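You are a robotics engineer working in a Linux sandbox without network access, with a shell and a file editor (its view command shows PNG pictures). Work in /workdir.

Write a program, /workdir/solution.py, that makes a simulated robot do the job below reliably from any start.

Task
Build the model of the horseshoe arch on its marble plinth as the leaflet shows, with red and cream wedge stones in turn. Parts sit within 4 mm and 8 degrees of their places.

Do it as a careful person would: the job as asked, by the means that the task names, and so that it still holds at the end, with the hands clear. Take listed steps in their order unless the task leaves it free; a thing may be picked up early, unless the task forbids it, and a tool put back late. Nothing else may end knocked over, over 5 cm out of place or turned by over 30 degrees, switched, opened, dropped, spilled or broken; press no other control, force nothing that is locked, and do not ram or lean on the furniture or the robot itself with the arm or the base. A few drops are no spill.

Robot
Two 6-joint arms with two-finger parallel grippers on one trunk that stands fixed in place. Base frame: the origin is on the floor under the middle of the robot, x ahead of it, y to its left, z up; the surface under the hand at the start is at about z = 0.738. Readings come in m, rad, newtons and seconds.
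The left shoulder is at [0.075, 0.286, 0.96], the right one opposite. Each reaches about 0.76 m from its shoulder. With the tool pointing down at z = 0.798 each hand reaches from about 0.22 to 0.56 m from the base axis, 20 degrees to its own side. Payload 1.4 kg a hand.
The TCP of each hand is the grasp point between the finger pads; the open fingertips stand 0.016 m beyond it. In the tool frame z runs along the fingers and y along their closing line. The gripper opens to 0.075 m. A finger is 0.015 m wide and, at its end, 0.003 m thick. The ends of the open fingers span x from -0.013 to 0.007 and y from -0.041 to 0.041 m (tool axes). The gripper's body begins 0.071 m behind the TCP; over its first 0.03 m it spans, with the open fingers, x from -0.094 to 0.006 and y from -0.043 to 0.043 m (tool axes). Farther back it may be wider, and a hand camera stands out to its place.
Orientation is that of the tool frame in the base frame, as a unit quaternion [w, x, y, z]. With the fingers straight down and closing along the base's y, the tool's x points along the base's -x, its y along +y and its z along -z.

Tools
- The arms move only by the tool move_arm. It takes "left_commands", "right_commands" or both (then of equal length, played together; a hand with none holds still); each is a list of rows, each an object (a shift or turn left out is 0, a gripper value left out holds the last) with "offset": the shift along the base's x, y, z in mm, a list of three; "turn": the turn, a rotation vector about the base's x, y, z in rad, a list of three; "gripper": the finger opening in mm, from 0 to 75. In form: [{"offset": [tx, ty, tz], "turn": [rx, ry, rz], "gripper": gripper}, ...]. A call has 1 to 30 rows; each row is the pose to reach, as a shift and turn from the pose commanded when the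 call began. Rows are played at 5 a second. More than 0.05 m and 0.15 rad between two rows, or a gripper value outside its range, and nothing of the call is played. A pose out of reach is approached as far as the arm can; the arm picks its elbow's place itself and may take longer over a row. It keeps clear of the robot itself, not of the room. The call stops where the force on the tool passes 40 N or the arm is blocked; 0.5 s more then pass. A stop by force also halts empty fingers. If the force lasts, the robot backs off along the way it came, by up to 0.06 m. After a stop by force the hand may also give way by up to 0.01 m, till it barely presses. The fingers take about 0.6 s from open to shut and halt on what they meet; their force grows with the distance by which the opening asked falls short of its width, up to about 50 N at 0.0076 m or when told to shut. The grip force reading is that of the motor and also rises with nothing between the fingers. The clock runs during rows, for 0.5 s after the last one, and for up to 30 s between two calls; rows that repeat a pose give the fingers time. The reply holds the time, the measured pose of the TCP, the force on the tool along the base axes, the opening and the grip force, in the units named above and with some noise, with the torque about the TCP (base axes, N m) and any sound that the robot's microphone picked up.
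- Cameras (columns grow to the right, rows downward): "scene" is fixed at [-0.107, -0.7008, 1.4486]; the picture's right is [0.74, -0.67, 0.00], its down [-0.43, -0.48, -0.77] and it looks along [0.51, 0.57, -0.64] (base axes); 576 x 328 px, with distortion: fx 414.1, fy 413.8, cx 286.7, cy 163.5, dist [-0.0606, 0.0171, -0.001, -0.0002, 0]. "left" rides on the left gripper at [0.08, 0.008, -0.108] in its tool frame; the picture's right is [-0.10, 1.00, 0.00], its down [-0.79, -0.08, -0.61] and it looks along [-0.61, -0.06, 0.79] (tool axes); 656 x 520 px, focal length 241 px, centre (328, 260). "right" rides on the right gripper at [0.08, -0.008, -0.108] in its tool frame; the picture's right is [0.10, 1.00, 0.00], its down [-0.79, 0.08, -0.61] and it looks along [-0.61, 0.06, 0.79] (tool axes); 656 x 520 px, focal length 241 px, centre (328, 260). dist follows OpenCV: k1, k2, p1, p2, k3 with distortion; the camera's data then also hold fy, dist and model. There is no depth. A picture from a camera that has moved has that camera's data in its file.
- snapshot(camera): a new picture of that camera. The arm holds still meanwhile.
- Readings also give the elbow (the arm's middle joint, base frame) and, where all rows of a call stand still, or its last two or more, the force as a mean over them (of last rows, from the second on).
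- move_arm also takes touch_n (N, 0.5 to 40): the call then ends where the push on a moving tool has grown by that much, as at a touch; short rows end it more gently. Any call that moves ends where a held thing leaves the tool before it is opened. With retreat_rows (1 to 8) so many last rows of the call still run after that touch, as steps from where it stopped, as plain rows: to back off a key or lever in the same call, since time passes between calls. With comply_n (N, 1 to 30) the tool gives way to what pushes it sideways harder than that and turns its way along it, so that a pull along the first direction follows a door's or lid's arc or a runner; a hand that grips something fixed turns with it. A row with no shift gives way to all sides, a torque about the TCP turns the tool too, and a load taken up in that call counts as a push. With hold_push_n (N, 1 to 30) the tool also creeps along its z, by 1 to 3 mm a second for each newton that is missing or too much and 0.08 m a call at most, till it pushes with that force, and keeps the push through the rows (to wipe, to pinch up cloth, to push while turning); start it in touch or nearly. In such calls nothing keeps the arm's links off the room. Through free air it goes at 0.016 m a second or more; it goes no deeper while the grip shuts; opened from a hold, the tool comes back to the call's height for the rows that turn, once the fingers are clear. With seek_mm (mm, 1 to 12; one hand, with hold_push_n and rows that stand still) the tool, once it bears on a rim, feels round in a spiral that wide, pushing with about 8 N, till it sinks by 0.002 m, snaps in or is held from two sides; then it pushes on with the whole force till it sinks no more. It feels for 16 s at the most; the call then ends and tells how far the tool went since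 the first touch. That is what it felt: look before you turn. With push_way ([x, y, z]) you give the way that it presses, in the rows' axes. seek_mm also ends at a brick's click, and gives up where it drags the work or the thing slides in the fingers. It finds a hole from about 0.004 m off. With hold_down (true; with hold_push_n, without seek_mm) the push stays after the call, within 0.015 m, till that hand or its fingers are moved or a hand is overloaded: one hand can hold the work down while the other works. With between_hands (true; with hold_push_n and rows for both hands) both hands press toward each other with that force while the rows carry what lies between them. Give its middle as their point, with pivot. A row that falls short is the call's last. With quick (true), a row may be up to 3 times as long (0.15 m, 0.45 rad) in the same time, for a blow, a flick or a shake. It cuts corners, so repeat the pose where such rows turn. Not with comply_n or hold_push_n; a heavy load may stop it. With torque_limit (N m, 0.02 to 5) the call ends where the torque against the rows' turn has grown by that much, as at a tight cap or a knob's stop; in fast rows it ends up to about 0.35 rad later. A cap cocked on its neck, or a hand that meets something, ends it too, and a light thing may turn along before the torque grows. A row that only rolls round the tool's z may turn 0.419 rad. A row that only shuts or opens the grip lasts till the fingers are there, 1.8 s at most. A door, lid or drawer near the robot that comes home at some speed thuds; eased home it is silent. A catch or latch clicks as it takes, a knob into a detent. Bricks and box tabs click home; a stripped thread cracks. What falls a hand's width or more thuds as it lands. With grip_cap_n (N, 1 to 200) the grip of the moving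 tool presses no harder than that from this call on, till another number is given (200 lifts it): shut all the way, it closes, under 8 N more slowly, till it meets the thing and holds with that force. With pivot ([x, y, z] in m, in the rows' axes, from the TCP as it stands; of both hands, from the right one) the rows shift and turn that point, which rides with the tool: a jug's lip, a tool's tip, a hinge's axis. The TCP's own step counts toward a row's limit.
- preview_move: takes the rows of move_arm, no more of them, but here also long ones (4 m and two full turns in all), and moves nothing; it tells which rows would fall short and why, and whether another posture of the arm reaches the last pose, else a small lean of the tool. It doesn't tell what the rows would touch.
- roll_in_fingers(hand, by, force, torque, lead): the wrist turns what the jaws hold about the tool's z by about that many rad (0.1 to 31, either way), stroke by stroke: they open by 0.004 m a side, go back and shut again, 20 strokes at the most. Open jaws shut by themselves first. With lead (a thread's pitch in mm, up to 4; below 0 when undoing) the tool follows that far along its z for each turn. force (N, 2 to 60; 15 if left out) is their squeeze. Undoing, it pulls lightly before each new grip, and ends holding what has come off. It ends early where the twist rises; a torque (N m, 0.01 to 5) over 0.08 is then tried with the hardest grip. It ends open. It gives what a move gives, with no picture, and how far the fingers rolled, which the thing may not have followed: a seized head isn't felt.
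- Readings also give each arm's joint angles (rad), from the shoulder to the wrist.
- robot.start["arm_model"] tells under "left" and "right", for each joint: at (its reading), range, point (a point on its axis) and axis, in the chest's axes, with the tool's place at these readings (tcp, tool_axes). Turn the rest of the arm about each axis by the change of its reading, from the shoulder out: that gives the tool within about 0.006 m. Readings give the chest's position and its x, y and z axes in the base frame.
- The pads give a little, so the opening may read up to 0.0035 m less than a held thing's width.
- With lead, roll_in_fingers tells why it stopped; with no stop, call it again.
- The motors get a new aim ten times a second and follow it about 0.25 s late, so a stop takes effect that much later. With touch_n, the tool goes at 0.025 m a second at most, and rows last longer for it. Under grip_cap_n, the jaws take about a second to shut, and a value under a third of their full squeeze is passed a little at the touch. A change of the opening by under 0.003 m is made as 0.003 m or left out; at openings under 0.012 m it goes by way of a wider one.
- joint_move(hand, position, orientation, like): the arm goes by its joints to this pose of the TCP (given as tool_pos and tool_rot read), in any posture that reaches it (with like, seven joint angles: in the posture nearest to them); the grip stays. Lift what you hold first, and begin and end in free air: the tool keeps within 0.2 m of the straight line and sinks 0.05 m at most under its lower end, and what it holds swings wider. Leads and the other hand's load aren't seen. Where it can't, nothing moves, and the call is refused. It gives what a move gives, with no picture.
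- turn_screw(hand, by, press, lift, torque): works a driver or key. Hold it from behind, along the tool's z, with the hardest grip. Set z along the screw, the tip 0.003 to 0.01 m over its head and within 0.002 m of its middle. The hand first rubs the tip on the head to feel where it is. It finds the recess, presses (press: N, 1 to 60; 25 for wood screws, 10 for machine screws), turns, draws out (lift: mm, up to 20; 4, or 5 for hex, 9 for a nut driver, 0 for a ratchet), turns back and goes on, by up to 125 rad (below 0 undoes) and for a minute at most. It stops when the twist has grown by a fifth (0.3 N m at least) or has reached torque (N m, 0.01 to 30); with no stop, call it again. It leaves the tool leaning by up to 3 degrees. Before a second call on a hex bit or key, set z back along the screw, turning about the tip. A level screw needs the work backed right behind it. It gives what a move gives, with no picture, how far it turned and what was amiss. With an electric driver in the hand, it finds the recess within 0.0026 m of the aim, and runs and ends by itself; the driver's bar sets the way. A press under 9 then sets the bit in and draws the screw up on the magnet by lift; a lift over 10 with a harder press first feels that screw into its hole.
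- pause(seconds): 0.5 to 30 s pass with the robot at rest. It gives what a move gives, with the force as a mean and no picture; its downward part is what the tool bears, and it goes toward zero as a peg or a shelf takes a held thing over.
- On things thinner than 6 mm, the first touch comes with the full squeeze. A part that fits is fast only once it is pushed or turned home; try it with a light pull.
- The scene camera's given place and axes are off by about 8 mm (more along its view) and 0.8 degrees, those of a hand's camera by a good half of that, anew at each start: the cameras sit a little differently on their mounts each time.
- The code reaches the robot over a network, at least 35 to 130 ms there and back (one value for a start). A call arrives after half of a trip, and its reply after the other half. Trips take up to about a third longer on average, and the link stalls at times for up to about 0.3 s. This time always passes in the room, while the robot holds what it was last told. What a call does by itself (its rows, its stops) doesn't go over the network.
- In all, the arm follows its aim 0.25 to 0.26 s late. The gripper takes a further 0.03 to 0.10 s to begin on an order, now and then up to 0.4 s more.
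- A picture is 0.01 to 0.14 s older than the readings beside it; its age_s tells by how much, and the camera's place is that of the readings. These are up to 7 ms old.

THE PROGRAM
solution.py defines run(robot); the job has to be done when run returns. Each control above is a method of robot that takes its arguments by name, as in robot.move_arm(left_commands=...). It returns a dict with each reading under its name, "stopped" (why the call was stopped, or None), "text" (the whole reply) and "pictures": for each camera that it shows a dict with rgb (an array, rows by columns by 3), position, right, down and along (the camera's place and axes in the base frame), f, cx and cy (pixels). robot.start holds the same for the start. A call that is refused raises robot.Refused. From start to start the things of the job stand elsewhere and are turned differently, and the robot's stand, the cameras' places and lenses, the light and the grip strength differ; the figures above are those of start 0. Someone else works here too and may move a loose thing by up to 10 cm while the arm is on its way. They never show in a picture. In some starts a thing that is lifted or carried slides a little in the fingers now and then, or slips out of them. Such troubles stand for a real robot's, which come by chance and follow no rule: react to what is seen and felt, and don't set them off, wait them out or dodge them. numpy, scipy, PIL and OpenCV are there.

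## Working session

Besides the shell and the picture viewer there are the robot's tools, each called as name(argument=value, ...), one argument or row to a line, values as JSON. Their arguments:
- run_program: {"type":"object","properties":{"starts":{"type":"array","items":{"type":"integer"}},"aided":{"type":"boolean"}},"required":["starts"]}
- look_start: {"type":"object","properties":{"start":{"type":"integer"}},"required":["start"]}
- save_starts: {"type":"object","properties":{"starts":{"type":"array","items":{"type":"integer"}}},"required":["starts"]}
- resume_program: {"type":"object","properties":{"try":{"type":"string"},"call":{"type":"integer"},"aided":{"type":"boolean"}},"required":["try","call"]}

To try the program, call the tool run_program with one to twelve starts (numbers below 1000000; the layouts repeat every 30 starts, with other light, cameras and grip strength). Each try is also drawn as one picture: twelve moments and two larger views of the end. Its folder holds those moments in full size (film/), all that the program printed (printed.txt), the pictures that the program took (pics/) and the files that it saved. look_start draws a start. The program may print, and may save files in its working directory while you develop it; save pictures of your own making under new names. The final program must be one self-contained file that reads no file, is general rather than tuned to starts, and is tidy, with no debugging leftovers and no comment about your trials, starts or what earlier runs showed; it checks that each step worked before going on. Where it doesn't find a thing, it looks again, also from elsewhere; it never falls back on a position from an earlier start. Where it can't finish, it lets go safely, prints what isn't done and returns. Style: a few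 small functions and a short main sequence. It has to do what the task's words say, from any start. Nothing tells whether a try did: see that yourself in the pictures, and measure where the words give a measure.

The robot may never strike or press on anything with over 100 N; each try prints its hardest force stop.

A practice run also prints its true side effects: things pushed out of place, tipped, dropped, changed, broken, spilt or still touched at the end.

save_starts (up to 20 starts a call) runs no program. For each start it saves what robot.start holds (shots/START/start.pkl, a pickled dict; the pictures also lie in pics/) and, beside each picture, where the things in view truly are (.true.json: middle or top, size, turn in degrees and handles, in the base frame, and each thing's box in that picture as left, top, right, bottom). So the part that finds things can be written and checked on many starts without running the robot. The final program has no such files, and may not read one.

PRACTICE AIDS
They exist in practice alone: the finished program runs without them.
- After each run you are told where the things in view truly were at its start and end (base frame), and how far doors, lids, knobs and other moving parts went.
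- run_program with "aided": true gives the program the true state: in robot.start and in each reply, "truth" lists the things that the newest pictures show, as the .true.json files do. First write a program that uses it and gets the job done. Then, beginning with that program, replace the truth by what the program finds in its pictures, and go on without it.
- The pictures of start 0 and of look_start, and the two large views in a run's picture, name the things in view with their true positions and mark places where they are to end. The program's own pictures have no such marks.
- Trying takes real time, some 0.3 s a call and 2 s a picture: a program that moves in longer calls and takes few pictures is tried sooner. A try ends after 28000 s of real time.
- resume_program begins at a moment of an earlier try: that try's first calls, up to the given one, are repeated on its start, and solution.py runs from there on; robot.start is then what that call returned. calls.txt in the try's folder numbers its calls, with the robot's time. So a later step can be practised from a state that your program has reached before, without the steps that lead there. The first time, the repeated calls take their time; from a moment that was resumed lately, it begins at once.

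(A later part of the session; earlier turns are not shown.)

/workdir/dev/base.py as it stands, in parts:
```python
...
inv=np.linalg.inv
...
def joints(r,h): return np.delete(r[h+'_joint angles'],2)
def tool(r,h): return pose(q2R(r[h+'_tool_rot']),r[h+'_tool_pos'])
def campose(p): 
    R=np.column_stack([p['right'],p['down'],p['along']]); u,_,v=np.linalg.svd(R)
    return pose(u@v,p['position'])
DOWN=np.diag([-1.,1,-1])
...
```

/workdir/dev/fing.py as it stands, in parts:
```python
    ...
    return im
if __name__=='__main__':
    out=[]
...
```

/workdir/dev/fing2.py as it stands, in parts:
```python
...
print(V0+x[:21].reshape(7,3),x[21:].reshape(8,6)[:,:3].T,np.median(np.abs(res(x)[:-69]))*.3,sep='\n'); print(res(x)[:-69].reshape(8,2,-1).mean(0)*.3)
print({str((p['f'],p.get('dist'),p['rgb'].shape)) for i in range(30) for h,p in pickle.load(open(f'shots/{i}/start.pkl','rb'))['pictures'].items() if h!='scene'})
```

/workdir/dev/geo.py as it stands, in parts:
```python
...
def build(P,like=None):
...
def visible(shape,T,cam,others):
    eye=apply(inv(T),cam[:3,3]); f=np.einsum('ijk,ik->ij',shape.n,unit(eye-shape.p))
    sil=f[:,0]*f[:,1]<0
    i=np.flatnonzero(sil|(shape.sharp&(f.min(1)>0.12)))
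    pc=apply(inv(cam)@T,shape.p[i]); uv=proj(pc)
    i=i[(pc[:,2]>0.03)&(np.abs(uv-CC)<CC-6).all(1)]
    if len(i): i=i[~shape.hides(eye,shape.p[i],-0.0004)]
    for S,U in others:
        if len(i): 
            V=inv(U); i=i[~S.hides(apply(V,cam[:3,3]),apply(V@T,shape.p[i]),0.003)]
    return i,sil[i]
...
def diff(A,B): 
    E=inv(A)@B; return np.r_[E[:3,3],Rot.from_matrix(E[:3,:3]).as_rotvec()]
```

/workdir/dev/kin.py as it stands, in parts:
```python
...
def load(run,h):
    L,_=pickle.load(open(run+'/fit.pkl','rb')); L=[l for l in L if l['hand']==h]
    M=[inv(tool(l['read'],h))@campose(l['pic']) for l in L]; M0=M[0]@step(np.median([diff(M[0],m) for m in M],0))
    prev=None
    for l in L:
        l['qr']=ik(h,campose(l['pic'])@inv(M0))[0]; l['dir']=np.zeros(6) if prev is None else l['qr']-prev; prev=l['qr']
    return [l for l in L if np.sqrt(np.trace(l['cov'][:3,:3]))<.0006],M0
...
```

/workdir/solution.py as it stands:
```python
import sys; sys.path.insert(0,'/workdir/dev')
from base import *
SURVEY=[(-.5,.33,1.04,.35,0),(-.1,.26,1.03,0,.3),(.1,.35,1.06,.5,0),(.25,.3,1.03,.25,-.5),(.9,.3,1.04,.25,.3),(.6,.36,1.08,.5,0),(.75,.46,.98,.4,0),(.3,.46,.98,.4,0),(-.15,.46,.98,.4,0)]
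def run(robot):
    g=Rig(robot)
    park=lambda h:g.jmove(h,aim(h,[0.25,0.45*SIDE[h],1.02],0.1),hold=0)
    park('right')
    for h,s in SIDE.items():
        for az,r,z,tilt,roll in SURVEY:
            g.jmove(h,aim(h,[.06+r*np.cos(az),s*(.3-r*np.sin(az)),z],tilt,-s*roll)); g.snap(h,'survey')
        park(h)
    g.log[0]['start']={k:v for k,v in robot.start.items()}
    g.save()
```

View /workdir/tmp/a.png

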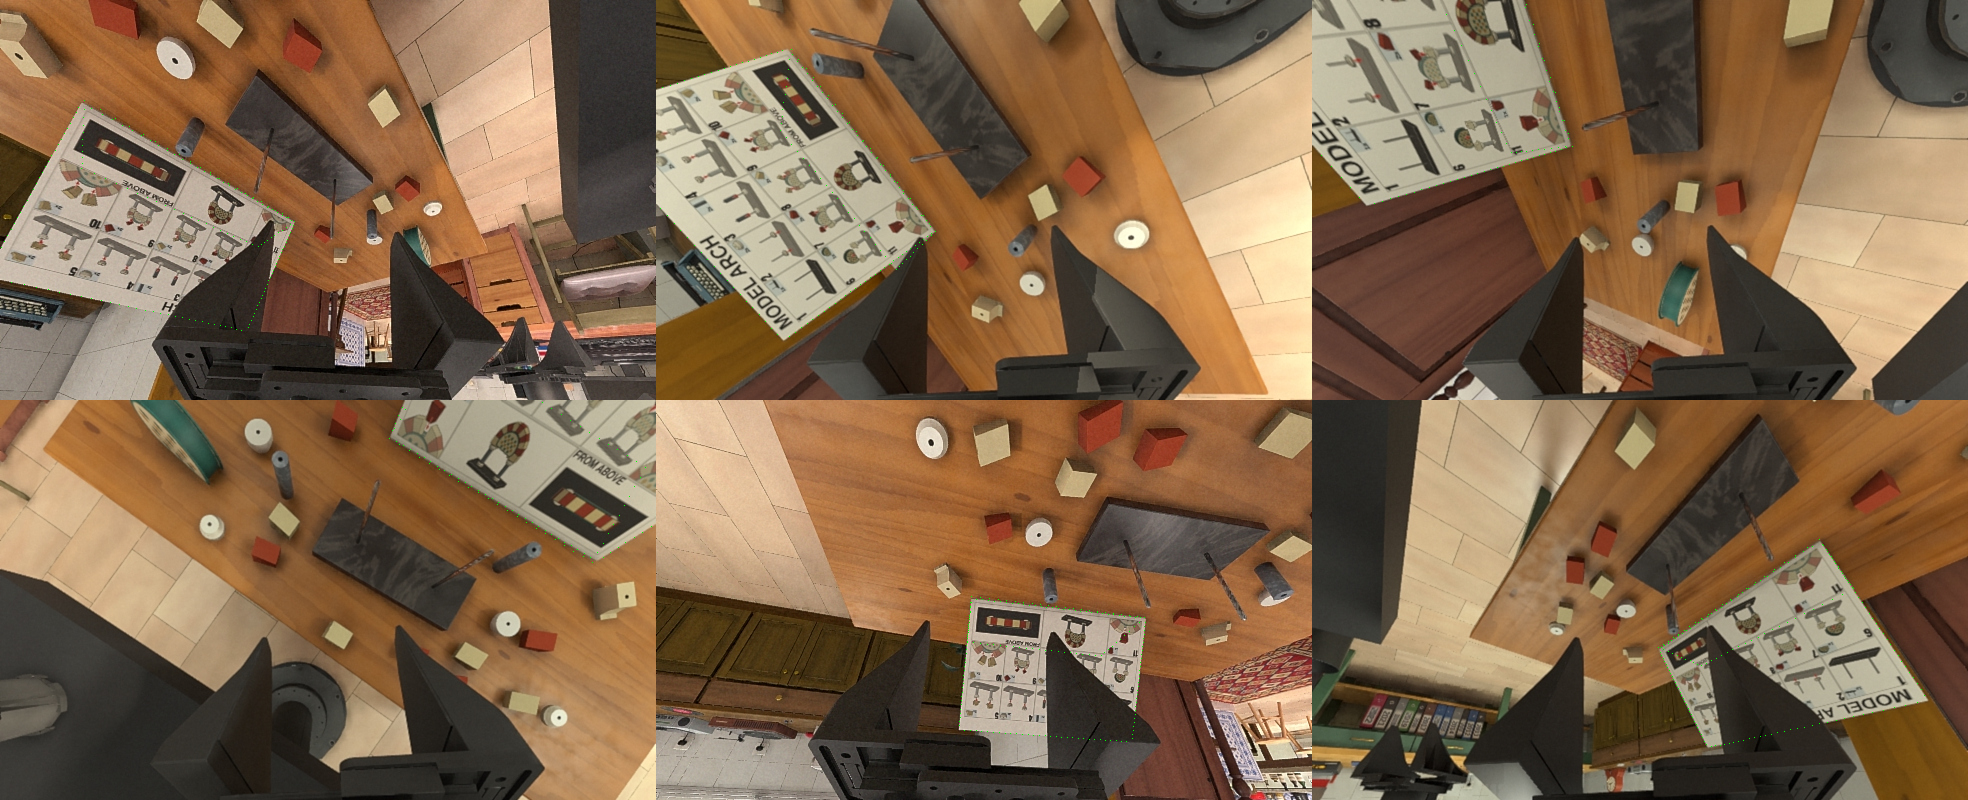

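```bash
mkdir -p /workdir/dev/src && cd /workdir/dev
cat > src/10_geometry.py <<'E'
"""Builds the model of the horseshoe arch on its plinth.

The hand cameras match edge models of the parts to the pictures.  One Kalman filter holds
the poses of all things together with the errors of the arms.  Each part is then carried to
its seat, if need be by way of a free spot on the table, and every step is checked by sight.
Lengths are in metres, except in the tables of shapes, which are in millimetres.
"""
from itertools import product

import cv2
import numpy as np
from numpy.linalg import inv, norm
from scipy.spatial import ConvexHull, cKDTree
from scipy.spatial.transform import Rotation

MM = 0.001
TABLE = 0.738  # The world frame is tied to the table top; the arms' height above it is estimated.
X, Y, Z = np.eye(3)
RANDOM = np.random.default_rng(0)


class Setback(Exception):
    """A step did not work; the scene has to be looked at and planned anew."""


# ---------------------------------------------------------------- geometry

def pose(place=(0, 0, 0), turn=(0, 0, 0)):
    """4x4 transforms from positions and rotation vectors, which may be stacked."""
    place, turn = np.broadcast_arrays(np.asarray(place, float), np.asarray(turn, float))
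    T = np.zeros(place.shape[:-1] + (4, 4))
    matrices = Rotation.from_rotvec(turn.reshape(-1, 3).copy()).as_matrix()
    T[..., :3, :3], T[..., :3, 3], T[..., 3, 3] = matrices.reshape(place.shape + (3,)), place, 1
    return T


def spins(axis, count, span=2 * np.pi):
    return pose(turn=np.outer(np.arange(count) * span / count, axis))


def apply(T, points):
    return np.asarray(points) @ np.swapaxes(T[..., :3, :3], -1, -2) + (
        T[:3, 3] if T.ndim == 2 else T[..., None, :3, 3])


def moved(T, shift, turn=(0, 0, 0)):
    """T shifted, and turned about its own origin, along the axes of its parent."""
    result = pose(turn=turn) @ T + pose(shift) - np.eye(4)
    result[..., :3, 3] = T[..., :3, 3] + shift
    return result


def step_to(A, B):
    """The shift and turn that take pose A to pose B."""
    turn = Rotation.from_matrix(B[..., :3, :3] @ np.swapaxes(A[..., :3, :3], -1, -2))
    return B[..., :3, 3] - A[..., :3, 3], turn.as_rotvec()


def unit(v):
    return v / np.maximum(norm(v, axis=-1, keepdims=True), 1e-12)


def turn_onto(a, b):
    """The shortest turn that takes direction a to direction b."""
    axis = np.cross(a, b)
    return unit(axis if norm(axis) > 1e-9 else Y) * np.arctan2(norm(axis), np.dot(a, b))


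def grid(*axes):
    return np.stack(np.meshgrid(*axes, indexing="ij"), -1).reshape(-1, len(axes)).astype(float)


def span(reach, step):
    return np.arange(-round(reach / step), round(reach / step) + 1) * step


# ---------------------------------------------------------------- shapes

def lathe(profile, x=0, sides=36):
    """The rings of a round body with the given (radius, height) profile."""
    a = np.arange(sides) * 2 * np.pi / sides
    return np.array([np.c_[x + r * np.cos(a), r * np.sin(a), 0 * a + z] for r, z in profile]) * MM


def prism(profile, front, back):
    """The two rings of a prism with the given (x, z) profile."""
    x, z = np.array(profile, float).T
    return np.array([np.c_[x, 0 * x + y, z] for y in (front, back)]) * MM


def box(x, y, z):
    return prism([(x[0], z[0]), (x[1], z[0]), (x[1], z[1]), (x[0], z[1])], *y)


def body_edges(rings):
    """Each edge of a body as its two ends and the normals of the faces that meet there."""
    ahead, axis = np.roll(rings, -1, 1), unit(rings[-1].mean(0) - rings[0].mean(0))
    sense = np.sign(np.cross(rings[0], ahead[0]).sum(0) @ axis)
    walls = sense * unit(np.cross(ahead[:-1] - rings[:-1], rings[1:] - rings[:-1]))
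    cap = np.broadcast_to(axis, walls[:1].shape)
    faces = np.concatenate([-cap, walls, cap])
    around = np.stack([rings, ahead, faces[:-1], faces[1:]], 2)
    along = np.stack([rings[:-1], rings[1:], walls, np.roll(walls, 1, 1)], 2)
    return np.concatenate([around, along]).reshape(-1, 4, 3)


def line_on(points, normal):
    """The edges of a line that is drawn on a face."""
    normals = np.broadcast_to(normal, points[1:].shape)
    return np.stack([points[:-1], points[1:], normals, normals], 1)


def skin(corners, spacing):
    """Points spread over the convex hull of the corners."""
    triangles = corners[ConvexHull(corners).simplices]
    areas = norm(np.cross(*np.swapaxes(triangles[:, 1:] - triangles[:, :1], 0, 1)), axis=1)
    picks = RANDOM.choice(len(areas), int(areas.sum() / spacing ** 2), p=areas / areas.sum())
    return np.einsum("ij,ijk->ik", RANDOM.dirichlet([1, 1, 1], len(picks)), triangles[picks])


class Shape:
    """Points on the edges of a thing, and the convex pieces that it fills."""

    def __init__(self, bodies, lines=(), pieces=None, spacing=3 * MM):
        edges = np.concatenate([body_edges(body) for body in bodies] + list(lines))
        counts = np.ceil(norm(edges[:, 1] - edges[:, 0], axis=1) / spacing).astype(int)
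        share = np.concatenate([(np.arange(n) + 0.5) / n for n in counts])[:, None]
        edges = np.repeat(edges, counts, 0)
        self.points = edges[:, 0] * (1 - share) + edges[:, 1] * share
        self.tangents, self.normals = unit(edges[:, 1] - edges[:, 0]), edges[:, 2:]
        fold = (edges[:, 2] * edges[:, 3]).sum(1)
        self.sharp = (fold < 0.9) | (fold > 0.99999)
        self.pieces = [piece.reshape(-1, 3) for piece in pieces or bodies]
        self.planes = [np.unique(ConvexHull(p).equations.round(6), axis=0) for p in self.pieces]
        self.corners = np.concatenate(self.pieces)
        self.skin = np.concatenate([self.points] + [skin(p, spacing) for p in self.pieces])
        self.middle = (self.points.min(0) + self.points.max(0)) / 2
        self.radius = norm(self.corners - self.middle, axis=1).max()

    def hides(self, eye, points, margin):
        """Which of the points this shape, grown by the margin, hides from the eye."""
        rays = points - eye
        nearest = np.clip(rays @ (self.middle - eye) / (rays * rays).sum(1), 0, 1)
        close = norm(eye + rays * nearest[:, None] - self.middle, axis=1) < self.radius + margin
        hidden = np.zeros(len(points), bool)
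        for planes in self.planes if close.any() else ():
            slope = rays[close] @ planes[:, :3].T + 1e-12
            cut = (margin - planes[:, :3] @ eye - planes[:, 3]) / slope
            enters = np.where(slope < 0, cut, 0).max(1).clip(min=0)
            hidden[close] |= enters < np.where(slope > 0, cut, 1).min(1).clip(max=1)
        return hidden

    def edges_seen(self, eye):
        """Indices of the edge points that show from the eye."""
        facing = np.einsum("ijk,ik->ij", self.normals, unit(eye - self.points))
        seen = np.flatnonzero((facing.prod(1) < 0) | self.sharp & (facing.min(1) > 0.12))
        return seen[~self.hides(eye, self.points[seen], -0.4 * MM)]


E
cat > src/20_parts.py <<'E'
# ---------------------------------------------------------------- the kit

ROD_X, ROD_TOP, PLINTH_TOP = 72, 160, 21
ARCH_CENTRE, STONE_RADIUS = 27.5, 74.3  # above the tympanum's foot; of a wedge's middle
PINCH = np.array([-0.5, 0, 11]) * MM  # the point of the tool frame that is put on a part's grip
POINTING_DOWN = pose(turn=np.pi * Y)


class Kind:
    """A kind of thing: its shape and colour, how it can lie and how it can be held.

    likes:  turns that leave it looking the same
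    downs:  its directions that can point down on the table, the usual one first
    grips:  (point between the pads, closing direction, width, cost)
    """

    def __init__(self, name, shape, colour="pale", likes=spins(Z, 1), downs=(-Z,), grips=()):
        self.name, self.shape, self.colour, self.likes = name, shape, colour, likes
        self.round = len(likes) > 2
        self.rests = [self.resting(unit(np.array(down, float))) for down in downs]
        grasps = [(pose(np.multiply(point, MM), turn_onto(Y, closing)) @ lean @ POINTING_DOWN
                   @ flip @ pose(-PINCH), width * MM, cost)
                  for point, closing, width, cost in grips
                  for lean, flip in product(spins(Y, 60), spins(Z, 1 if len(likes) > 1 else 2))]
        self.grasps, self.widths, self.costs = (np.array([g[i] for g in grasps]) for i in range(3))

    def resting(self, down):
        """The pose in which it lies on the table over the origin with that direction down."""
        T = pose(turn=turn_onto(down, -Z))
        x, y, _ = apply(T, self.shape.middle)
        return moved(T, [-x, -y, TABLE - apply(T, self.shape.corners)[:, 2].min()])


def bore(height):
    rims = lathe([(3.3, 0), (3.3, height)], sides=16)
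    return [line_on(np.r_[rim, rim[:1]], normal) for rim, normal in zip(rims, (-Z, Z))]


def turned_part(name, profile, width, heights, downs):
    grips = [((0, 0, z), Y, width, 0.1 * i) for i, z in enumerate(heights)]
    shape = Shape([lathe(profile)], bore(profile[-1][1]))
    return Kind(name, shape, likes=spins(Z, 36), downs=downs, grips=grips)


def springer():
    side = np.array([(23, 0), (23, 36), (-16.4, 36), (-16.9, 29), (-18.3, 22), (-20.7, 15),
                     (-24, 8), (-32, 8), (-32, 0)])
    pieces = [prism(side[i], -15, 15) for i in ([0, 1, 2, 4], [0, 4, 6], [0, 6, 7, 8])]
    grips = [((1, 0, 20), Y, 30, 0), ((2, 0, 27), Y, 30, 0.3)]
    return Kind("springer block", Shape([prism(side, -15, 15)], bore(36), pieces),
                downs=(-Z, Y, -Y, X, Z, (-28, 0, 15.6)), grips=grips)


def tympanum():
    def disc(radius):
        low = np.arcsin(ARCH_CENTRE / radius)
        a = np.linspace(-low, np.pi + low, 40)
        return np.c_[radius * np.cos(a), ARCH_CENTRE + radius * np.sin(a)]

    bodies = [prism(disc(61.4), -18.45, -15.9), prism(disc(55), -15.9, 15.9),
              prism(disc(61.4), 15.9, 18.45)]
    borders = [line_on(ring, face) for ring, face in zip(prism(disc(56.7), -18.45, 18.45), (-Y, Y))]
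    grips = [((0, 0, 58), Y, 36.9, 0), ((0, 0, 70), Y, 36.9, 0.4)]
    return Kind("tympanum panel", Shape(bodies, borders), "teal", spins(Z, 2), (-Z, Y), grips)


def wedge(name, colour):
    side = [(-9.4, -19.45), (9.4, -19.45), (16.3, 19.45), (-16.3, 19.45)]
    grips = [((0, 0, 4), Y, 30, 0), ((0, 0, 9), Y, 30, 0.2),
             ((5, 0, 10), Y, 30, 0.5), ((-5, 0, 10), Y, 30, 0.5)]
    return Kind(name, Shape([prism(side, -15, 15)]), colour, spins(Z, 2),
                ((38.9, 0, -6.9), Y, Z, -Z), grips)


FOOT = turned_part("column foot", [(19.6, 0), (19.6, 7.6), (14.5, 16)], 38.5, (7, 8, 9, 10), (-Z, Z))
SHAFT = turned_part("column shaft", [(11.8, 0), (11.8, 70)], 24, (53, 60), (-Z, X))
CAPITAL = turned_part("column capital", [(13.8, 0), (20.75, 12.7), (20.75, 24)], 41, (15, 18), (-Z, Z))
SPRINGER, TYMPANUM = springer(), tympanum()
RED, CREAM = wedge("red wedge stone", "red"), wedge("cream wedge stone", "pale")
STOCK = {TYMPANUM: 1, FOOT: 2, SHAFT: 2, CAPITAL: 2, SPRINGER: 2, RED: 5, CREAM: 4}
PLINTH = Kind("marble plinth", likes=spins(Z, 2), shape=Shape(
    [box((-129.7, 129.7), (-49.3, 49.3), (0, PLINTH_TOP))]
    + [lathe([(3, PLINTH_TOP), (3, ROD_TOP - 4), (1, ROD_TOP)], x, 16) for x in (ROD_X, -ROD_X)]))
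LEAFLET = Kind("leaflet", Shape(
    [], [line_on(np.array([(-97, -210.4, 5), (-97, 210.4, 5), (53.7, 210.4, 265.6),
                           (53.7, -210.4, 265.6), (-97, -210.4, 5)]) * MM, (-0.75 ** 0.5, 0, 0.5))],
    [prism([(-97, 0), (-97, 5), (53.7, 265.6), (97, 0)], -210.4, 210.4)], spacing=8 * MM))


# ---------------------------------------------------------------- the robot's build

SIDES = {"left": 1, "right": -1}
LOWEST = np.array([-2.583, -1.535, 0.35, -1.535, 0.035, -2.059])
HIGHEST = np.array([3.019, 2.059, 3.054, 1.535, 3.106, 2.059])
SHOULDER, UPPER_ARM, FOREARM, CROOK, WRIST = 0.02, 0.264, 0.25224, 0.24018, 0.074
TCP = np.array([0.044, 0, 0.1663])
WEIGHTS = [((0, 0, 0.13), 13.7), ((-0.05, 0, 0.12), 9.3), ((-0.03, 0, 0.06), 4.4),
           ((0, 0, 0.035), 3.9), ((0, 0, 0.08), 5.9)]  # where each link's weight acts, and N
GIVE = np.array([0, 0.55, 0.55, 6, 6, 0]) * 1e-3  # rad per N m that the motors do not see
OPEN = 75 * MM
FINGER_SIDE = np.array([(5.5, 16, 3.5), (-6, 16, 3.5), (-18, 3, 4), (-35, -15, 6), (-51, -28, 8),
                        (-95, -51, 10), (-95, -70, 20), (5.5, -70, 26), (5.5, -46, 25)])  # x, z, thick
FINGERS = {s: Shape([prism(FINGER_SIDE[:, :2], 0, s * FINGER_SIDE[:, 2])], spacing=0.02)
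           for s in (1, -1)}
PALM = Shape([box((-94, 12), (-65, 65), (-200, -66))], spacing=0.02)
FINGER_OUTLINE = np.array([(4, 59.8, -42.1), (4, 46.1, -9.4), (5, 40.6, 16.5), (5, 37.8, 15.6),
                           (-6, 37.9, 16.5), (-18, 38, 3.7), (-48, 40.4, -26.5)]) * MM
OPEN_HAND = Kind("open hand", Shape(
    [], [line_on(FINGER_OUTLINE * (1, s, 1), X) for s in (1, -1)], PALM.pieces[:1], 2 * MM))


def link_poses(side, q):
    """The poses of the six links and of the tool, seen from the arm's base."""
    places = [(0, 0, 0), SHOULDER * X, UPPER_ARM * Z, (-0.06, 0, 0.245), WRIST * Z, (0, 0, 0), TCP]
    links = pose(places, joint_axes(side) * np.r_[q - np.pi / 2 * np.eye(6)[4], 0][:, None])
    for i in range(1, 7):
        links[i] = links[i - 1] @ links[i]
    return links


def joint_axes(side):
    return np.array([-side * Z, Y, Y, Y, -side * X, -side * Z, 0 * Z])


def solve_joints(side, T):
    """Joint angles for tool poses seen from the arm's base; out of reach the elbow is straight."""
    x, z = T[..., :3, 0], T[..., :3, 2]
    wrist = T[..., :3, 3] - T[..., :3, :3] @ TCP
    heading = np.arctan2(wrist[..., 1], wrist[..., 0])
    c, s = np.cos(heading), np.sin(heading)
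    pitch = np.arctan2(z[..., 0] * c + z[..., 1] * s, z[..., 2]) % (2 * np.pi)
    swing = np.arcsin(np.clip(z[..., 1] * c - z[..., 0] * s, -1, 1))
    out = np.hypot(wrist[..., 0], wrist[..., 1]) - SHOULDER - WRIST * np.sin(pitch)
    up = wrist[..., 2] - WRIST * np.cos(pitch)
    stretch = (out ** 2 + up ** 2 - UPPER_ARM ** 2 - FOREARM ** 2) / (2 * UPPER_ARM * FOREARM)
    elbow = np.arccos(np.clip(stretch, -1, 1))
    lift = np.arctan2(out, up) - np.arctan2(FOREARM * np.sin(elbow), UPPER_ARM + FOREARM * np.cos(elbow))
    unrolled = np.stack([np.cos(pitch) * c, np.cos(pitch) * s, -np.sin(pitch)], -1)
    roll = np.arctan2((np.cross(unrolled, x) * z).sum(-1), (unrolled * x).sum(-1))
    return np.stack([-side * heading, lift, elbow + CROOK, pitch - lift - elbow - CROOK,
                     np.pi / 2 + side * swing, -side * roll], -1)


def sag(side, q):
    """How far the arm's weight bends each joint beyond its reading."""
    links = link_poses(side, q)
    axes = np.einsum("ijk,ik->ij", links[:6, :3, :3], joint_axes(side)[:6])
    torque = np.zeros(6)
    for i, (centre, weight) in enumerate(WEIGHTS, 2):
        levers = apply(links[i - 1], centre) - links[:i, :3, 3]
        torque[:i] += (np.cross(levers, -weight * Z) * axes[:i]).sum(1)
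    return torque * GIVE + 0.002 * np.tanh(torque / 0.05)


E
cat > src/30_belief.py <<'E'
# ---------------------------------------------------------------- what is known, and how well

class Belief:
    """One Gaussian over the errors of everything that is estimated, in slots of six."""

    def __init__(self, slots=56):
        self.mean, self.cov = np.zeros(6 * slots), np.zeros((6 * slots, 6 * slots))
        self.free = list(np.arange(6 * slots).reshape(-1, 6))

    def claim(self, sigma=0):
        slot = self.free.pop(0)
        self.reset(slot, sigma)
        return slot

    def release(self, slot):
        self.reset(slot, 0)
        self.free.append(slot)

    def reset(self, slot, sigma):
        self.mean[slot] = self.cov[slot] = self.cov[:, slot] = 0
        self.loosen(slot, sigma)

    def loosen(self, slot, sigma):
        """Adds doubt, given in mm and mrad."""
        self.cov[slot, slot] += (np.asarray(sigma) * 1e-3) ** 2

    def root(self):
        """A matrix that turns unit noise into errors with this covariance."""
        used = np.flatnonzero(self.cov.diagonal())
        values, vectors = np.linalg.eigh(self.cov[np.ix_(used, used)])
        root = np.zeros((len(self.mean), len(used)))
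        root[used] = vectors * np.sqrt(values.clip(min=0))
        return root


class Frame:
    """An estimated pose that rides on a parent; with no parent it stands in the world."""

    def __init__(self, belief, local, sigma, parent=None):
        self.belief, self.slot = belief, belief.claim()
        self.attach(parent, local, sigma)

    def attach(self, parent, local, sigma, pivot=None):
        self.parent, self.local = parent, local
        self.pivot = local[:3, 3] if pivot is None else pivot
        self.belief.reset(self.slot, sigma)

    def relative(self):
        error = self.belief.mean[self.slot]
        T = pose(turn=error[3:])
        T[:3, 3] = self.pivot + error[:3] - T[:3, :3] @ self.pivot
        return T @ self.local

    def pose(self):
        return self.parent.pose() @ self.relative() if self.parent else self.relative()

    def motion(self):
        """The world twist (shift, turn) of this frame for each number in the belief."""
        above = self.parent.pose() if self.parent else np.eye(4)
        J = self.parent.motion() if self.parent else np.zeros((6, len(self.belief.mean)))
        axes = above[:3, :3]
        J[:3, self.slot[:3]] = J[3:, self.slot[3:]] = axes
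        J[:3, self.slot[3:]] = np.cross(apply(above, self.pivot), axes.T).T
        return J


class Thing(Frame):
    def __init__(self, belief, kind, local, sigma, parent=None):
        super().__init__(belief, local, sigma, parent)
        self.kind = kind
        self.match = None  # how well the last picture showed it; None if it was out of sight
        self.judged_from = np.inf  # the distance from which its kind was last told
        self.seen_from = []

    def middle(self):
        return apply(self.pose(), self.kind.shape.middle)

    def confirmed(self):
        return any(norm(eye - self.seen_from[0]) > 0.04 for eye in self.seen_from)


def camera_pose(picture):
    axes = np.column_stack([picture[axis] for axis in ("right", "down", "along")])
    return pose(picture["position"], Rotation.from_matrix(axes).as_rotvec())


def tool_pose(reply, hand):
    turn = Rotation.from_quat(np.roll(reply[hand + "_tool_rot"], -1))
    return pose(reply[hand + "_tool_pos"], turn.as_rotvec())


class ArmModel:
    """Where an arm and its camera truly are, given the readings."""

    def __init__(self, belief, hand, start):
        self.belief, self.hand, self.side = belief, hand, SIDES[hand]
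        self.socket = pose((0.06, 0.3 * self.side, 0.96))
        self.base = Frame(belief, self.socket, (4, 4, 10, 10, 10, 10))
        self.offsets, self.slack = belief.claim(25), belief.claim()
        self.mount = inv(tool_pose(start, hand)) @ camera_pose(start["pictures"][hand])
        self.camera = Frame(belief, self.mount, (3.5, 3.5, 3.5, 5, 5, 5), self)
        self.outline = Thing(belief, OPEN_HAND, np.eye(4), (0.1, 0.1, 0.1, 1, 1, 1), self)
        self.width = start[hand + "_width"]
        self.read(tool_pose(start, hand))
        self.pictured_at, self.cache = self.q, (None, None)

    def read(self, tool):
        self.q = solve_joints(self.side, inv(self.socket) @ tool)

    def note_picture(self, picture):
        """Takes the posture from a picture; the play and the small errors are new each time."""
        self.read(camera_pose(picture) @ inv(self.mount))
        self.belief.reset(self.slack, (2, 1, 1, 1.3, 1.3, 1.5))
        travel, self.pictured_at = np.sqrt(norm(self.q - self.pictured_at)), self.q
        self.belief.loosen(self.offsets, 0.4 * travel)
        self.belief.loosen(self.base.slot, 0.15 * travel)

    def links(self, q):
        bent = q + sag(self.side, q) + self.belief.mean[self.offsets]
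        return self.base.pose() @ link_poses(self.side, bent)

    def links_now(self):
        key = self.q.tobytes() + self.belief.mean.tobytes()
        if key != self.cache[0]:
            self.cache = key, self.links(self.q + self.belief.mean[self.slack])
        return self.cache[1]

    def pose(self):
        return self.links_now()[-1]

    def motion(self):
        J, links = self.base.motion(), self.links_now()[:6]
        axes = np.einsum("ijk,ik->ij", links[:, :3, :3], joint_axes(self.side)[:6])
        J[:, self.offsets] = J[:, self.slack] = np.c_[np.cross(links[:, :3, 3], axes), axes].T
        return J

    def joints_for(self, T):
        """The readings at which the tool truly has the poses T, the sag left aside."""
        return solve_joints(self.side, inv(self.base.pose()) @ T) - self.belief.mean[self.offsets]

    def blinds(self):
        """The shapes of the hand, with their poses, that block its own camera's view."""
        return [(PALM, self.pose())] + [
            (shape, self.pose() @ pose(s * self.width / 2 * Y)) for s, shape in FINGERS.items()]


# ---------------------------------------------------------------- pictures

CHANNELS = np.float32([[0.3, 0.59, 0.11], [0.8, -0.8, 0], [0.4, 0.4, -0.8]])


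def sample(image, pixels, method=cv2.INTER_LINEAR, outside=0):
    pixels = pixels.astype(np.float32)
    return cv2.remap(image, pixels[..., 0], pixels[..., 1], method, borderValue=outside)


class View:
    """A picture of a hand camera, prepared for finding edges and colours in it."""

    def __init__(self, picture, arm):
        self.arm, self.f = arm, picture["f"]
        self.centre = np.array([picture["cx"], picture["cy"]]) - 0.5
        rgb = cv2.GaussianBlur(np.float32(picture["rgb"]), (0, 0), 0.6)
        image = cv2.transform(rgb, CHANNELS)
        gain = np.clip(130 / np.median(image[:len(image) // 2, :, 0]), 1, 2)
        self.slopes = [cv2.Sobel(image, -1, *way, scale=gain / 8) for way in ((1, 0), (0, 1))]
        self.redness = cv2.GaussianBlur(np.log((rgb[..., 0] + 10) / (rgb[..., 1] + 10)), (0, 0), 0.8)
        self.refresh()

    def refresh(self):
        self.camera = self.arm.camera.pose()
        self.eye = self.camera[:3, 3]

    def project(self, points):
        local = (points - self.eye) @ self.camera[:3, :3]
        return local[..., :2] / local[..., 2:].clip(min=1e-3) * self.f + self.centre

    def shows(self, points):
        return (np.abs(self.project(points) - self.centre) < self.centre - 5).all(-1)

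    def flow(self, points):
        """How the pixels of the points move for each of the six parts of a world twist."""
        local = (points - self.eye) @ self.camera[:3, :3]
        right_down, along = self.camera[:3, :2].T, self.camera[:3, 2]
        shift = (right_down - (local[:, :2] / local[:, 2:])[..., None] * along) * self.f / local[:, 2:, None]
        return np.concatenate([shift, np.cross(points[:, None], shift)], 2)

    def outline(self, shape, T, blinds, most):
        """Pixels, normals and flow of the edge points in sight, and the share that is in sight."""
        facing = shape.edges_seen(apply(inv(T), self.eye))
        seen = facing[self.shows(apply(T, shape.points[facing]))]
        for blind, back in blinds:
            seen = seen[~blind.hides(apply(back, self.eye), apply(back @ T, shape.points[seen]), 0.3 * MM)]
        share = len(seen) / max(len(facing), 1)
        seen = seen[np.linspace(0, len(seen) - 1, min(len(seen), most)).astype(int)]
        points = apply(T, shape.points[seen])
        flow = self.flow(points)
        along = unit(np.einsum("ijk,ik->ij", flow[..., :3], shape.tangents[seen] @ T[:3, :3].T))
        return self.project(points), along[:, ::-1] * (-1, 1), flow, share

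    def slope_across(self, pixels, normals, method=cv2.INTER_CUBIC):
        return sum(sample(self.slopes[i], pixels, method) * normals[:, None, i, None] for i in (0, 1))

    def nearest_edges(self, pixels, normals, reach):
        """For each point, the distance along its normal to the likeliest edge, and its clearness."""
        steps = span(2.5 * reach + 1, 0.5)
        slope = self.slope_across(pixels[:, None] + normals[:, None] * steps[:, None], normals)
        size = norm(slope, axis=2)
        before, peak, after = size[:, :-2], size[:, 1:-1], size[:, 2:]
        offset = steps[1:-1] + 0.25 * (after - before) / np.maximum(2 * peak - before - after, 1e-6)
        offset += 0.16 * np.sign(slope[:, 1:-1, 0])  # blur pushes an edge toward its dark side
        clearness = np.where((peak >= before) & (peak > after), peak ** 2 / (peak ** 2 + 25), 0)
        best = np.arange(len(pixels)), (clearness * np.exp(-0.5 * (offset / reach) ** 2)
                                        * peak ** 0.3).argmax(1)
        return offset[best] * (clearness[best] > 0), clearness[best]

    def fit(self, pixels, normals, flow, weights, z, reaches):
        """Moves the points, by flow @ z with z of unit prior, onto edges.

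        Gives z, its information matrix, and how well an edge bears out each point.
        """
        across = np.einsum("ijk,ij->ik", flow, normals)
        for reach in reaches:
            offset, clearness = self.nearest_edges(pixels + flow @ z, normals, reach)
            wanted = offset + across @ z
            for _ in range(3):
                miss = (wanted - across @ z) / reach
                trust = weights * clearness / (1 + 2 * miss ** 2) ** 2 / (0.3 * reach) ** 2
                information = across.T * trust @ across + np.eye(len(z))
                z = np.linalg.solve(information, across.T @ (trust * wanted))
        return z, information, clearness * np.exp(-0.5 * ((wanted - across @ z) / 0.7) ** 2)

    def search(self, pixels, normals, flow, weights):
        """Like fit, for points that may be many pixels off: tries out the main ways to move."""
        thin = slice(None, None, len(pixels) // 250 + 1)
        pixels, normals, flow, weights = pixels[thin], normals[thin], flow[thin], weights[thin] * thin.step
        _, sizes, ways = np.linalg.svd(flow.reshape(-1, flow.shape[2]), full_matrices=False)
        sizes, ways = sizes[:12] / np.sqrt(len(pixels)), ways[:12]
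        if sizes[0] < 1.2:
            return np.zeros(flow.shape[2])
        flow = flow @ ways.T
        tries = RANDOM.normal(0, 1.3, (int(min(15 * np.prod(1 + sizes[:3]), 4000)), len(ways)))
        tries[:, 3:] = tries[0] = 0
        size = norm(self.slope_across(pixels[:, None] + np.swapaxes(flow @ tries.T, 1, 2), normals,
                                      cv2.INTER_LINEAR), axis=2)
        starts = [0, *np.argsort(-(size / (size + 8)).mean(0))[:10]]
        reaches = [r for r in (6, 6, 4, 4, 3, 2, 1.5, 1) if r < max(sizes[0], 3.5)]
        fits = [self.fit(pixels, normals, flow, weights, tries[i], reaches) for i in starts]
        return max(fits, key=lambda fit: fit[2].mean() - 0.002 * fit[0] @ fit[0])[0] @ ways


def match(normals, support):
    """How well an outline is borne out, with weight on the direction in which it is worst."""
    shares = (normals @ spins(Z, 6, np.pi)[:, :2, 0].T) ** 4
    by_direction = (support @ shares + 2 * support.mean()) / (shares.sum(0) + 2)
    return (support.mean() + by_direction.min()) / 2


E
cat > src/40_finding.py <<'E'
# ---------------------------------------------------------------- finding things

GOOD_MATCH, FAIR_MATCH = 0.45, 0.33
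ON_TABLE = np.array([1, 1, 0, 0, 0, 20])  # the ways in which a thing on the table is in doubt


def rim(kind, T, facing, gap):
    """Points just inside and just outside a thing's outline as seen along `facing`."""
    plane = pose(apply(T, kind.shape.middle if kind is not PLINTH else PLINTH_TOP * MM * Z / 2),
                 turn_onto(Z, unit(facing)))
    flat = apply(inv(plane) @ T, kind.shape.points if kind is LEAFLET else kind.shape.corners)
    hull = cv2.convexHull(np.float32(flat[:, :2]))[:, 0] @ (1, 1j)
    hull = np.r_[hull, hull[:1]]
    length = np.r_[0, np.abs(np.diff(hull)).cumsum()]
    line = np.interp(np.arange(28) / 28 * length[-1], length, hull)
    outward = -1j * np.exp(1j * np.angle(np.roll(line, -1) - np.roll(line, 1)))
    return [apply(plane, np.c_[p.real, p.imag, 0 * p.real])
            for p in (line - gap * outward, line + gap * outward)]


class Finder:
    """Looks in one picture for things that stand on the table and are not known yet."""

    def __init__(self, view, known):
        self.view = view
        shapes = view.arm.blinds() + [(thing.kind.shape, thing.pose()) for thing in known]
        self.blinds = [(shape, inv(T)) for shape, T in shapes]
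        covered = np.zeros(view.redness.shape, np.uint8)
        for shape, T in shapes:
            for piece in shape.pieces:
                corners = np.int32(view.project(apply(T, piece)).clip(-9999, 9999))
                cv2.fillConvexPoly(covered, cv2.convexHull(corners), 1)
        self.redness = np.where(cv2.dilate(covered, np.ones((5, 5))), np.float32("nan"), view.redness)

    def redness_at(self, points):
        return sample(self.redness, self.view.project(points), outside=np.nan)

    def contrast(self, kind, T, shifts, facing, gap):
        """For each shift of the pose, how well the colour changes across the thing's outline."""
        inner, outer = (self.redness_at(p + shifts[:, None]) for p in rim(kind, T, facing, gap))
        change = (inner - outer) / 0.12 if kind.colour == "red" else (outer - inner) / 0.2
        if kind.colour != "red":
            change *= np.clip((0.4 - inner) / 0.15, 0, 1)
        return np.nan_to_num(np.tanh(change).clip(min=0), nan=0.3).mean(1)

    def refine(self, kind, T, sigma, reaches):
        """Fits a pose to the edges; gives the match, the pose and the share that is in sight."""
        middle = apply(T, kind.shape.middle)
        blinds = [(shape, back) for shape, back in self.blinds if shape.hides(
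            apply(back, self.view.eye), apply(back, middle[None]), kind.shape.radius)[0]]
        twists = np.eye(6)
        twists[:3, 3:] = np.cross(middle, np.eye(3)).T
        twists = twists * sigma * 1e-3
        for stage in reaches:
            pixels, normals, flow, share = self.view.outline(kind.shape, T, blinds, 140)
            if len(pixels) < 20:
                return 0, T, 0
            z, _, support = self.view.fit(pixels, normals, flow @ twists, 0.3, np.zeros(6), stage)
            T = pose(middle + z[:3] * sigma[:3] * MM, z[3:] * sigma[3:] * 1e-3) @ pose(-middle) @ T
        return match(normals, support), T, share

    def large_thing(self, kind, poses, shifts, facing, sigma):
        """The best fit of the plinth or the leaflet among the shifted poses, or None."""
        guesses = []
        for T in poses:
            scores = self.contrast(kind, T, shifts, T[:3, :3] @ facing, 16 * MM)
            guesses += [(scores[i], moved(T, shifts[i])) for i in np.argsort(-scores)[:2]]
        guesses.sort(key=lambda guess: -guess[0])
        fits = [self.refine(kind, T, sigma, [(8, 6, 4), (4, 3, 2), (2, 1, 1)])
                for score, T in guesses[:10] if score > 0.45]
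        fits = [fit for fit in fits if fit[0] > GOOD_MATCH and fit[2] > (0.7 if kind is PLINTH else 0.4)]
        return max(fits, key=lambda fit: fit[0])[1] if fits else None

    def blobs(self, cells):
        """Colours and places of the spots that differ from the table; cells is a 2-D grid."""
        redness = self.redness_at(cells)
        redness[norm(cells - self.view.eye, axis=2) > 2 * (self.view.eye[2] - TABLE)] = np.nan
        redness[norm(cells - self.view.eye, axis=2) > 0.62] = np.nan
        disc = cv2.getStructuringElement(cv2.MORPH_ELLIPSE, (19, 19))
        filled = np.nan_to_num(redness)
        table = cv2.morphologyEx(filled, cv2.MORPH_CLOSE, disc)
        table = cv2.morphologyEx(np.where(np.isnan(redness), 1, table), cv2.MORPH_OPEN, disc)
        strengths = {"teal": -redness - 0.2, "pale": np.minimum(table - redness - 0.1, 0.28 - redness),
                     "red": np.minimum(redness - table - 0.06, redness - 0.5)}
        for colour, strength in strengths.items():
            spots = np.uint8(np.nan_to_num(strength) > 0)
            depth = cv2.GaussianBlur(cv2.distanceTransform(spots, cv2.DIST_L2, 5), (0, 0), 1)
            peaks = (depth > 1.3) & (depth == cv2.dilate(depth, np.ones((7, 7))))
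            for i in np.argsort(-depth[peaks])[:20]:
                yield colour, cells[peaks][i]

    def part(self, colour, place, any_rest):
        """The part that explains a blob best, as (match, kind, pose, share in sight)."""
        best = (0, None, None, 0)
        for kind in (kind for kind in STOCK if kind.colour == colour):
            reach = max(0.02, kind.shape.radius * 0.9)
            shifts = grid(span(reach, reach / 8), span(reach, reach / 8), [0])
            for rest in kind.rests if any_rest else kind.rests[:1]:
                guesses = []
                for T in pose(place * (1, 1, 0)) @ spins(Z, 1 if kind.round and abs(rest[2, 2]) > 0.9 else 24) @ rest:
                    scores = self.contrast(kind, T, shifts, self.view.eye - place, reach / 8)
                    guesses.append((scores.max(), moved(T, shifts[scores.argmax()])))
                guesses.sort(key=lambda guess: -guess[0])
                for contrast, T in (guess for guess in guesses[:10] if guess[0] > 0.45):
                    score, T, share = self.refine(kind, T, 8 * ON_TABLE, [(3, 2, 2), (1.5, 1, 1)])
                    contrast = self.contrast(kind, T, np.zeros((1, 3)), self.view.eye - place, 4 * MM)[0]
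                    score *= min(1, 0.25 + contrast) * (1 if rest is kind.rests[0] else 0.92)
                    best = max(best, (score, kind, T, share), key=lambda fit: fit[0])
        return best


class World:
    """The things on the table, kept up to date by every picture."""

    def __init__(self):
        self.belief = Belief()
        self.plinth = self.leaflet = self.cells = None
        self.parts = []
        self.upset = False  # whether parts may lie otherwise than they were laid out

    def things(self):
        return [thing for thing in (self.plinth, self.leaflet) if thing] + self.parts

    def loose(self, kind=None):
        return [part for part in self.parts if not part.parent and kind in (None, part.kind)]

    def missing(self):
        return [kind for kind, count in STOCK.items()
                if sum(part.kind is kind and part.confirmed() for part in self.parts) < count]

    def forget(self, part):
        self.parts.remove(part)
        self.belief.release(part.slot)

    def outlines(self, view, things, root):
        """For each thing in sight: pixels, normals, flow for the whitened errors, and weights."""
        view.refresh()
        shapes = [(thing, thing.kind.shape, inv(thing.pose())) for thing in self.things()]
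        hand = [(shape, inv(T)) for shape, T in view.arm.blinds()]
        camera, outlines = view.arm.camera.motion(), {}
        for thing in things:
            blinds = hand + [(shape, back) for other, shape, back in shapes if other is not thing]
            large = thing.kind.shape.radius > 0.06
            pixels, normals, flow, thing.share = view.outline(
                thing.kind.shape, thing.pose(), [] if thing.kind is OPEN_HAND else blinds, 220 if large else 90)
            if len(pixels) >= 15:
                weights = np.full(len(pixels), 0.08 if thing.kind is LEAFLET else 0.25)
                outlines[thing] = pixels, normals, flow @ ((thing.motion() - camera) @ root), weights
        return outlines

    def align(self, view, things):
        """Fits the things to the picture together, and learns from those that match."""
        before, root = self.belief.mean.copy(), self.belief.root()
        z = information = None
        for thing in things:
            thing.match = None
        for reaches in ((3, 2, 1.5, 1), (1, 1)):
            outlines = self.outlines(view, things, root)
            if outlines and z is None:
                z = view.search(*map(np.concatenate, zip(*outlines.values())))
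                self.belief.mean = before + root @ z
                outlines = self.outlines(view, things, root) if z.any() else outlines
            if not outlines:
                self.belief.mean = before
                return view.refresh()
            pixels, normals, flow, weights = map(np.concatenate, zip(*outlines.values()))
            z, information, support = view.fit(pixels - flow @ z, normals, flow, weights, z, reaches)
            self.belief.mean = before + root @ z
            for thing, (_, normals, _, _) in outlines.items():
                thing.match, support = match(normals, support[:len(normals)]), support[len(normals):]
            things = [thing for thing in outlines if thing.match > FAIR_MATCH]
        self.belief.cov = root @ np.linalg.solve(information, root.T)
        view.refresh()
        for thing in things:
            if thing.match > GOOD_MATCH and thing.share > 0.5:
                thing.seen_from.append(view.eye)

    def find_plinth(self, view):
        """Finds the plinth at first, or again after it was moved; its x points to the robot's right."""
        centre, reach = (self.plinth.middle(), (0.13, 0.13)) if self.plinth else ((0.52, 0), (0.22, 0.62))
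        poses = pose((*centre[:2], TABLE), -np.pi * Z) @ spins(Z, 30, np.pi)
        shifts = grid(span(reach[0], 0.012), span(reach[1], 0.012), [0])
        rough = np.sqrt(self.belief.cov[view.arm.offsets[4], view.arm.offsets[4]]) > 0.02
        sigma = 20 * ON_TABLE + rough * np.array([0, 0, 15, 50, 50, 0])
        others = [thing for thing in self.things() if self.plinth not in (thing, thing.parent)]
        T = Finder(view, [] if rough else others).large_thing(PLINTH, poses, shifts, Z, sigma)
        if T is None or self.plinth and rough:
            return
        if self.plinth and T[:3, 0] @ self.plinth.pose()[:3, 0] < 0:
            T = T @ PLINTH.likes[1]
        ray = T[:3, 3] - view.eye
        level = pose(view.eye + ray * (TABLE - view.eye[2]) / ray[2], np.arctan2(T[1, 0], T[0, 0]) * Z)
        if self.plinth:
            self.plinth.attach(None, level, 3 * ON_TABLE)
        else:
            self.plinth = Thing(self.belief, PLINTH, level, (40, 40, 0, 0, 0, 100))
            across, along = span(0.72, 0.004), span(0.38, 0.004)
            self.cells = apply(level, grid(across, along, [0.014])).reshape(len(across), -1, 3)
        self.align(view, [self.plinth])

    def find_leaflet(self, view):
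        behind = self.plinth.pose() @ pose(0.3 * Y, np.pi / 2 * Z)
        shifts = grid(span(0.16, 0.012), span(0.36, 0.012), [0]) @ behind[:3, :3].T
        poses = behind @ pose(turn=np.outer(span(0.36, 0.06), Z))
        T = Finder(view, self.things()).large_thing(
            LEAFLET, poses, shifts, LEAFLET.shape.normals[0, 0], np.array([20, 20, 1, 4, 4, 100]))
        if T is not None:
            level = pose((*T[:2, 3], TABLE), np.arctan2(T[1, 0], T[0, 0]) * Z)
            self.leaflet = self.leaflet or Thing(self.belief, LEAFLET, level, 0)
            self.leaflet.attach(None, level, (5, 5, 0.5, 2, 2, 20))
            self.align(view, [self.leaflet])

    def find_parts(self, view, doubted):
        """Tells anew what the doubted parts are, and adds the parts that were not known."""
        known = [thing for thing in self.things() if thing not in doubted]
        finder = Finder(view, known)
        blobs = list(finder.blobs(self.cells))
        for part in doubted:
            if all(norm((place - part.middle())[:2]) > part.kind.shape.radius for _, place in blobs) \
                    or not part.confirmed():
                if part.match < FAIR_MATCH:
                    self.forget(part)
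        for colour, place in blobs:
            if np.isnan(finder.redness_at(place[None, None])) or not self.belief.free:
                continue
            score, kind, T, share = finder.part(colour, place, self.upset)
            if score < GOOD_MATCH or share < 0.7:
                continue
            part = Thing(self.belief, kind, T, 6 * ON_TABLE * (1, 1, 1, 1, 1, not kind.round or abs(T[2, 2]) < 0.9))
            part.judged_from = norm(place - view.eye)
            for old in self.loose():
                if norm((old.middle() - part.middle())[:2]) < 0.022:
                    part.seen_from += old.seen_from
                    self.forget(old)
            self.parts.append(part)
            self.align(view, [part])
            known.append(part)
            finder = Finder(view, [thing for thing in known if thing in self.things()])

    def observe(self, arm, picture, searching=False):
        """Brings everything up to date with a new picture."""
        arm.note_picture(picture)
        view = View(picture, arm)
        if arm.width > OPEN - 0.5 * MM and len(arm.outline.seen_from) < 6:
            self.align(view, [arm.outline])
        self.align(view, [thing for thing in self.things() if thing.parent in (None, self.plinth)])
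        if not self.plinth or self.plinth.share > 0.3 and (self.plinth.match or 0) < FAIR_MATCH:
            self.find_plinth(view)
        if not self.plinth:
            return view
        if not self.leaflet or self.leaflet.share > 0.5 and (self.leaflet.match or 0) < FAIR_MATCH:
            self.find_leaflet(view)
        doubted = []
        for part in self.loose():
            distance = norm(part.middle() - view.eye)
            if part.match is not None and part.share > 0.8 and distance < min(0.55, 1.7 * (view.eye[2] - TABLE)):
                if part.match < FAIR_MATCH or distance < 0.7 * part.judged_from:
                    doubted.append(part)
        if doubted or searching:
            self.find_parts(view, doubted)
        return view


E
cat > build.py <<'E'
"""joins dev/src into dev/sol.py; with an argument also writes solution.py (final: plain; else with the dev hook)"""
import glob,sys
s=''.join(open(f).read() for f in sorted(glob.glob('/workdir/dev/src/*.py'))).rstrip()+'\n'
open('/workdir/dev/sol.py','w').write(s)
if len(sys.argv)>1:
    open('/workdir/solution.py','w').write(s if sys.argv[1]=='final' else s+'\n\n'+open('/workdir/dev/hook.py').read())
E
cat > tp.py <<'E'
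"""replay of logged pictures through the perception"""
import sys,pickle,time; sys.path.insert(0,'/workdir/dev')
from sol import *
import sol
np.set_printoptions(precision=1,suppress=True,linewidth=200)
def overlay(world,view,rgb):
    im=rgb[:,:,::-1].copy()
    for t,o in world.outlines(view,world.things()+[view.arm.outline]*(view.arm.width>.0745),world.belief.root()).items():
        for u in np.round(o[0]).astype(int): im[u[1],u[0]]=(0,255,0) if (t.match or 0)>FAIR_MATCH else (255,0,255)
        cv2.putText(im,f"{t.kind.name.replace('column ','')[:2]}{100*(t.match or 0):.0f}",tuple(map(int,o[0].max(0)*[1,0]+o[0].mean(0)*[0,1])),0,.4,(255,255,0),1)
    return im
def compare(world,truth):
    P=[t for t in truth if 'plinth' in t['name']][-1]; W=world.plinth.pose()
    A=pose(P['centre'][:2]+[TABLE],np.radians(P['yaw'])*Z)
    if A[:3,0]@W[:3,0]<0: A=A@PLINTH.likes[1]
    A=A@inv(W); out=[]; err=[]; used=set()
    for t in truth:
        if 'plinth' in t['name'] or 'leaf' in t['name']: continue
        p=min(world.parts,key=lambda p:norm(apply(A,p.middle())[:2]-t['centre'][:2])); d=norm(apply(A,p.middle())[:2]-t['centre'][:2])
        T=A@p.pose(); dy=(np.degrees(np.arctan2(-T[0,1],T[1,1]))-t['yaw']+90)%180-90
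        if d>.02: out.append(f"MISS {t['name']} {t['centre'][:2]}"); continue
        used.add(p); err.append(d*1000)
        if p.kind.name!=t['name']: out.append(f"WRONG {t['name']} as {p.kind.name} {p.judged_from:.2f}")
        elif not p.kind.round and abs(dy)>6: out.append(f"YAW {t['name']} {dy:.0f} {p.judged_from:.2f}")
    return f"err {np.max(err):.1f} extra {[(p.kind.name[:3],p.confirmed()) for p in world.parts if p not in used]} "+'; '.join(out)
if __name__=='__main__':
  for run in sys.argv[1:]:
    L=pickle.load(open(f'/workdir/runs/{run}/log.pkl','rb')); w=World(); t0=time.time()
    st=L[0].get('start') or pickle.load(open(f"/workdir/shots/{run.split('start')[1]}/start.pkl",'rb'))
    arms={h:ArmModel(w.belief,h,st) for h in SIDES}; ims=[]
    order=[5,4,3,2,1,0,6,7,8,14,13,12,11,10,9,15,16,17] if run[:3]=='010' else range(len(L))
    if run=='010_start37': order=[9,10,11,12,13,14,15,16,17,6,5,4,3,2,1,0,7,8]
    for i in order:
        l=L[i]; v=w.observe(arms[l['hand']],l['pic'],True); ims.append(overlay(w,v,l['pic']['rgb'])[:380])
    truth=list({(t['name'],tuple(t['centre'])):t for l in L for t in l['truth']}.values())
    print(run,f'{time.time()-t0:.0f}s',len(w.parts),'leaflet',w.leaflet and (inv(w.plinth.pose())@w.leaflet.pose())[:2,3]*100,[k.name for k in w.missing()],w.plinth and w.parts and compare(w,truth))
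    for k in range(0,len(ims)-5,6): cv2.imwrite(f'/workdir/tmp/p{k//6}.png',np.vstack([np.hstack(ims[k:k+3]),np.hstack(ims[k+3:k+6])]))
E
export OMP_NUM_THREADS=1; python build.py && python tp.py 010_start32
```

```text
010_start32 9s 18 leaflet [-13.   21.8] [] err 1.4 extra [('red', True), ('cre', True), ('red', True)] 
```

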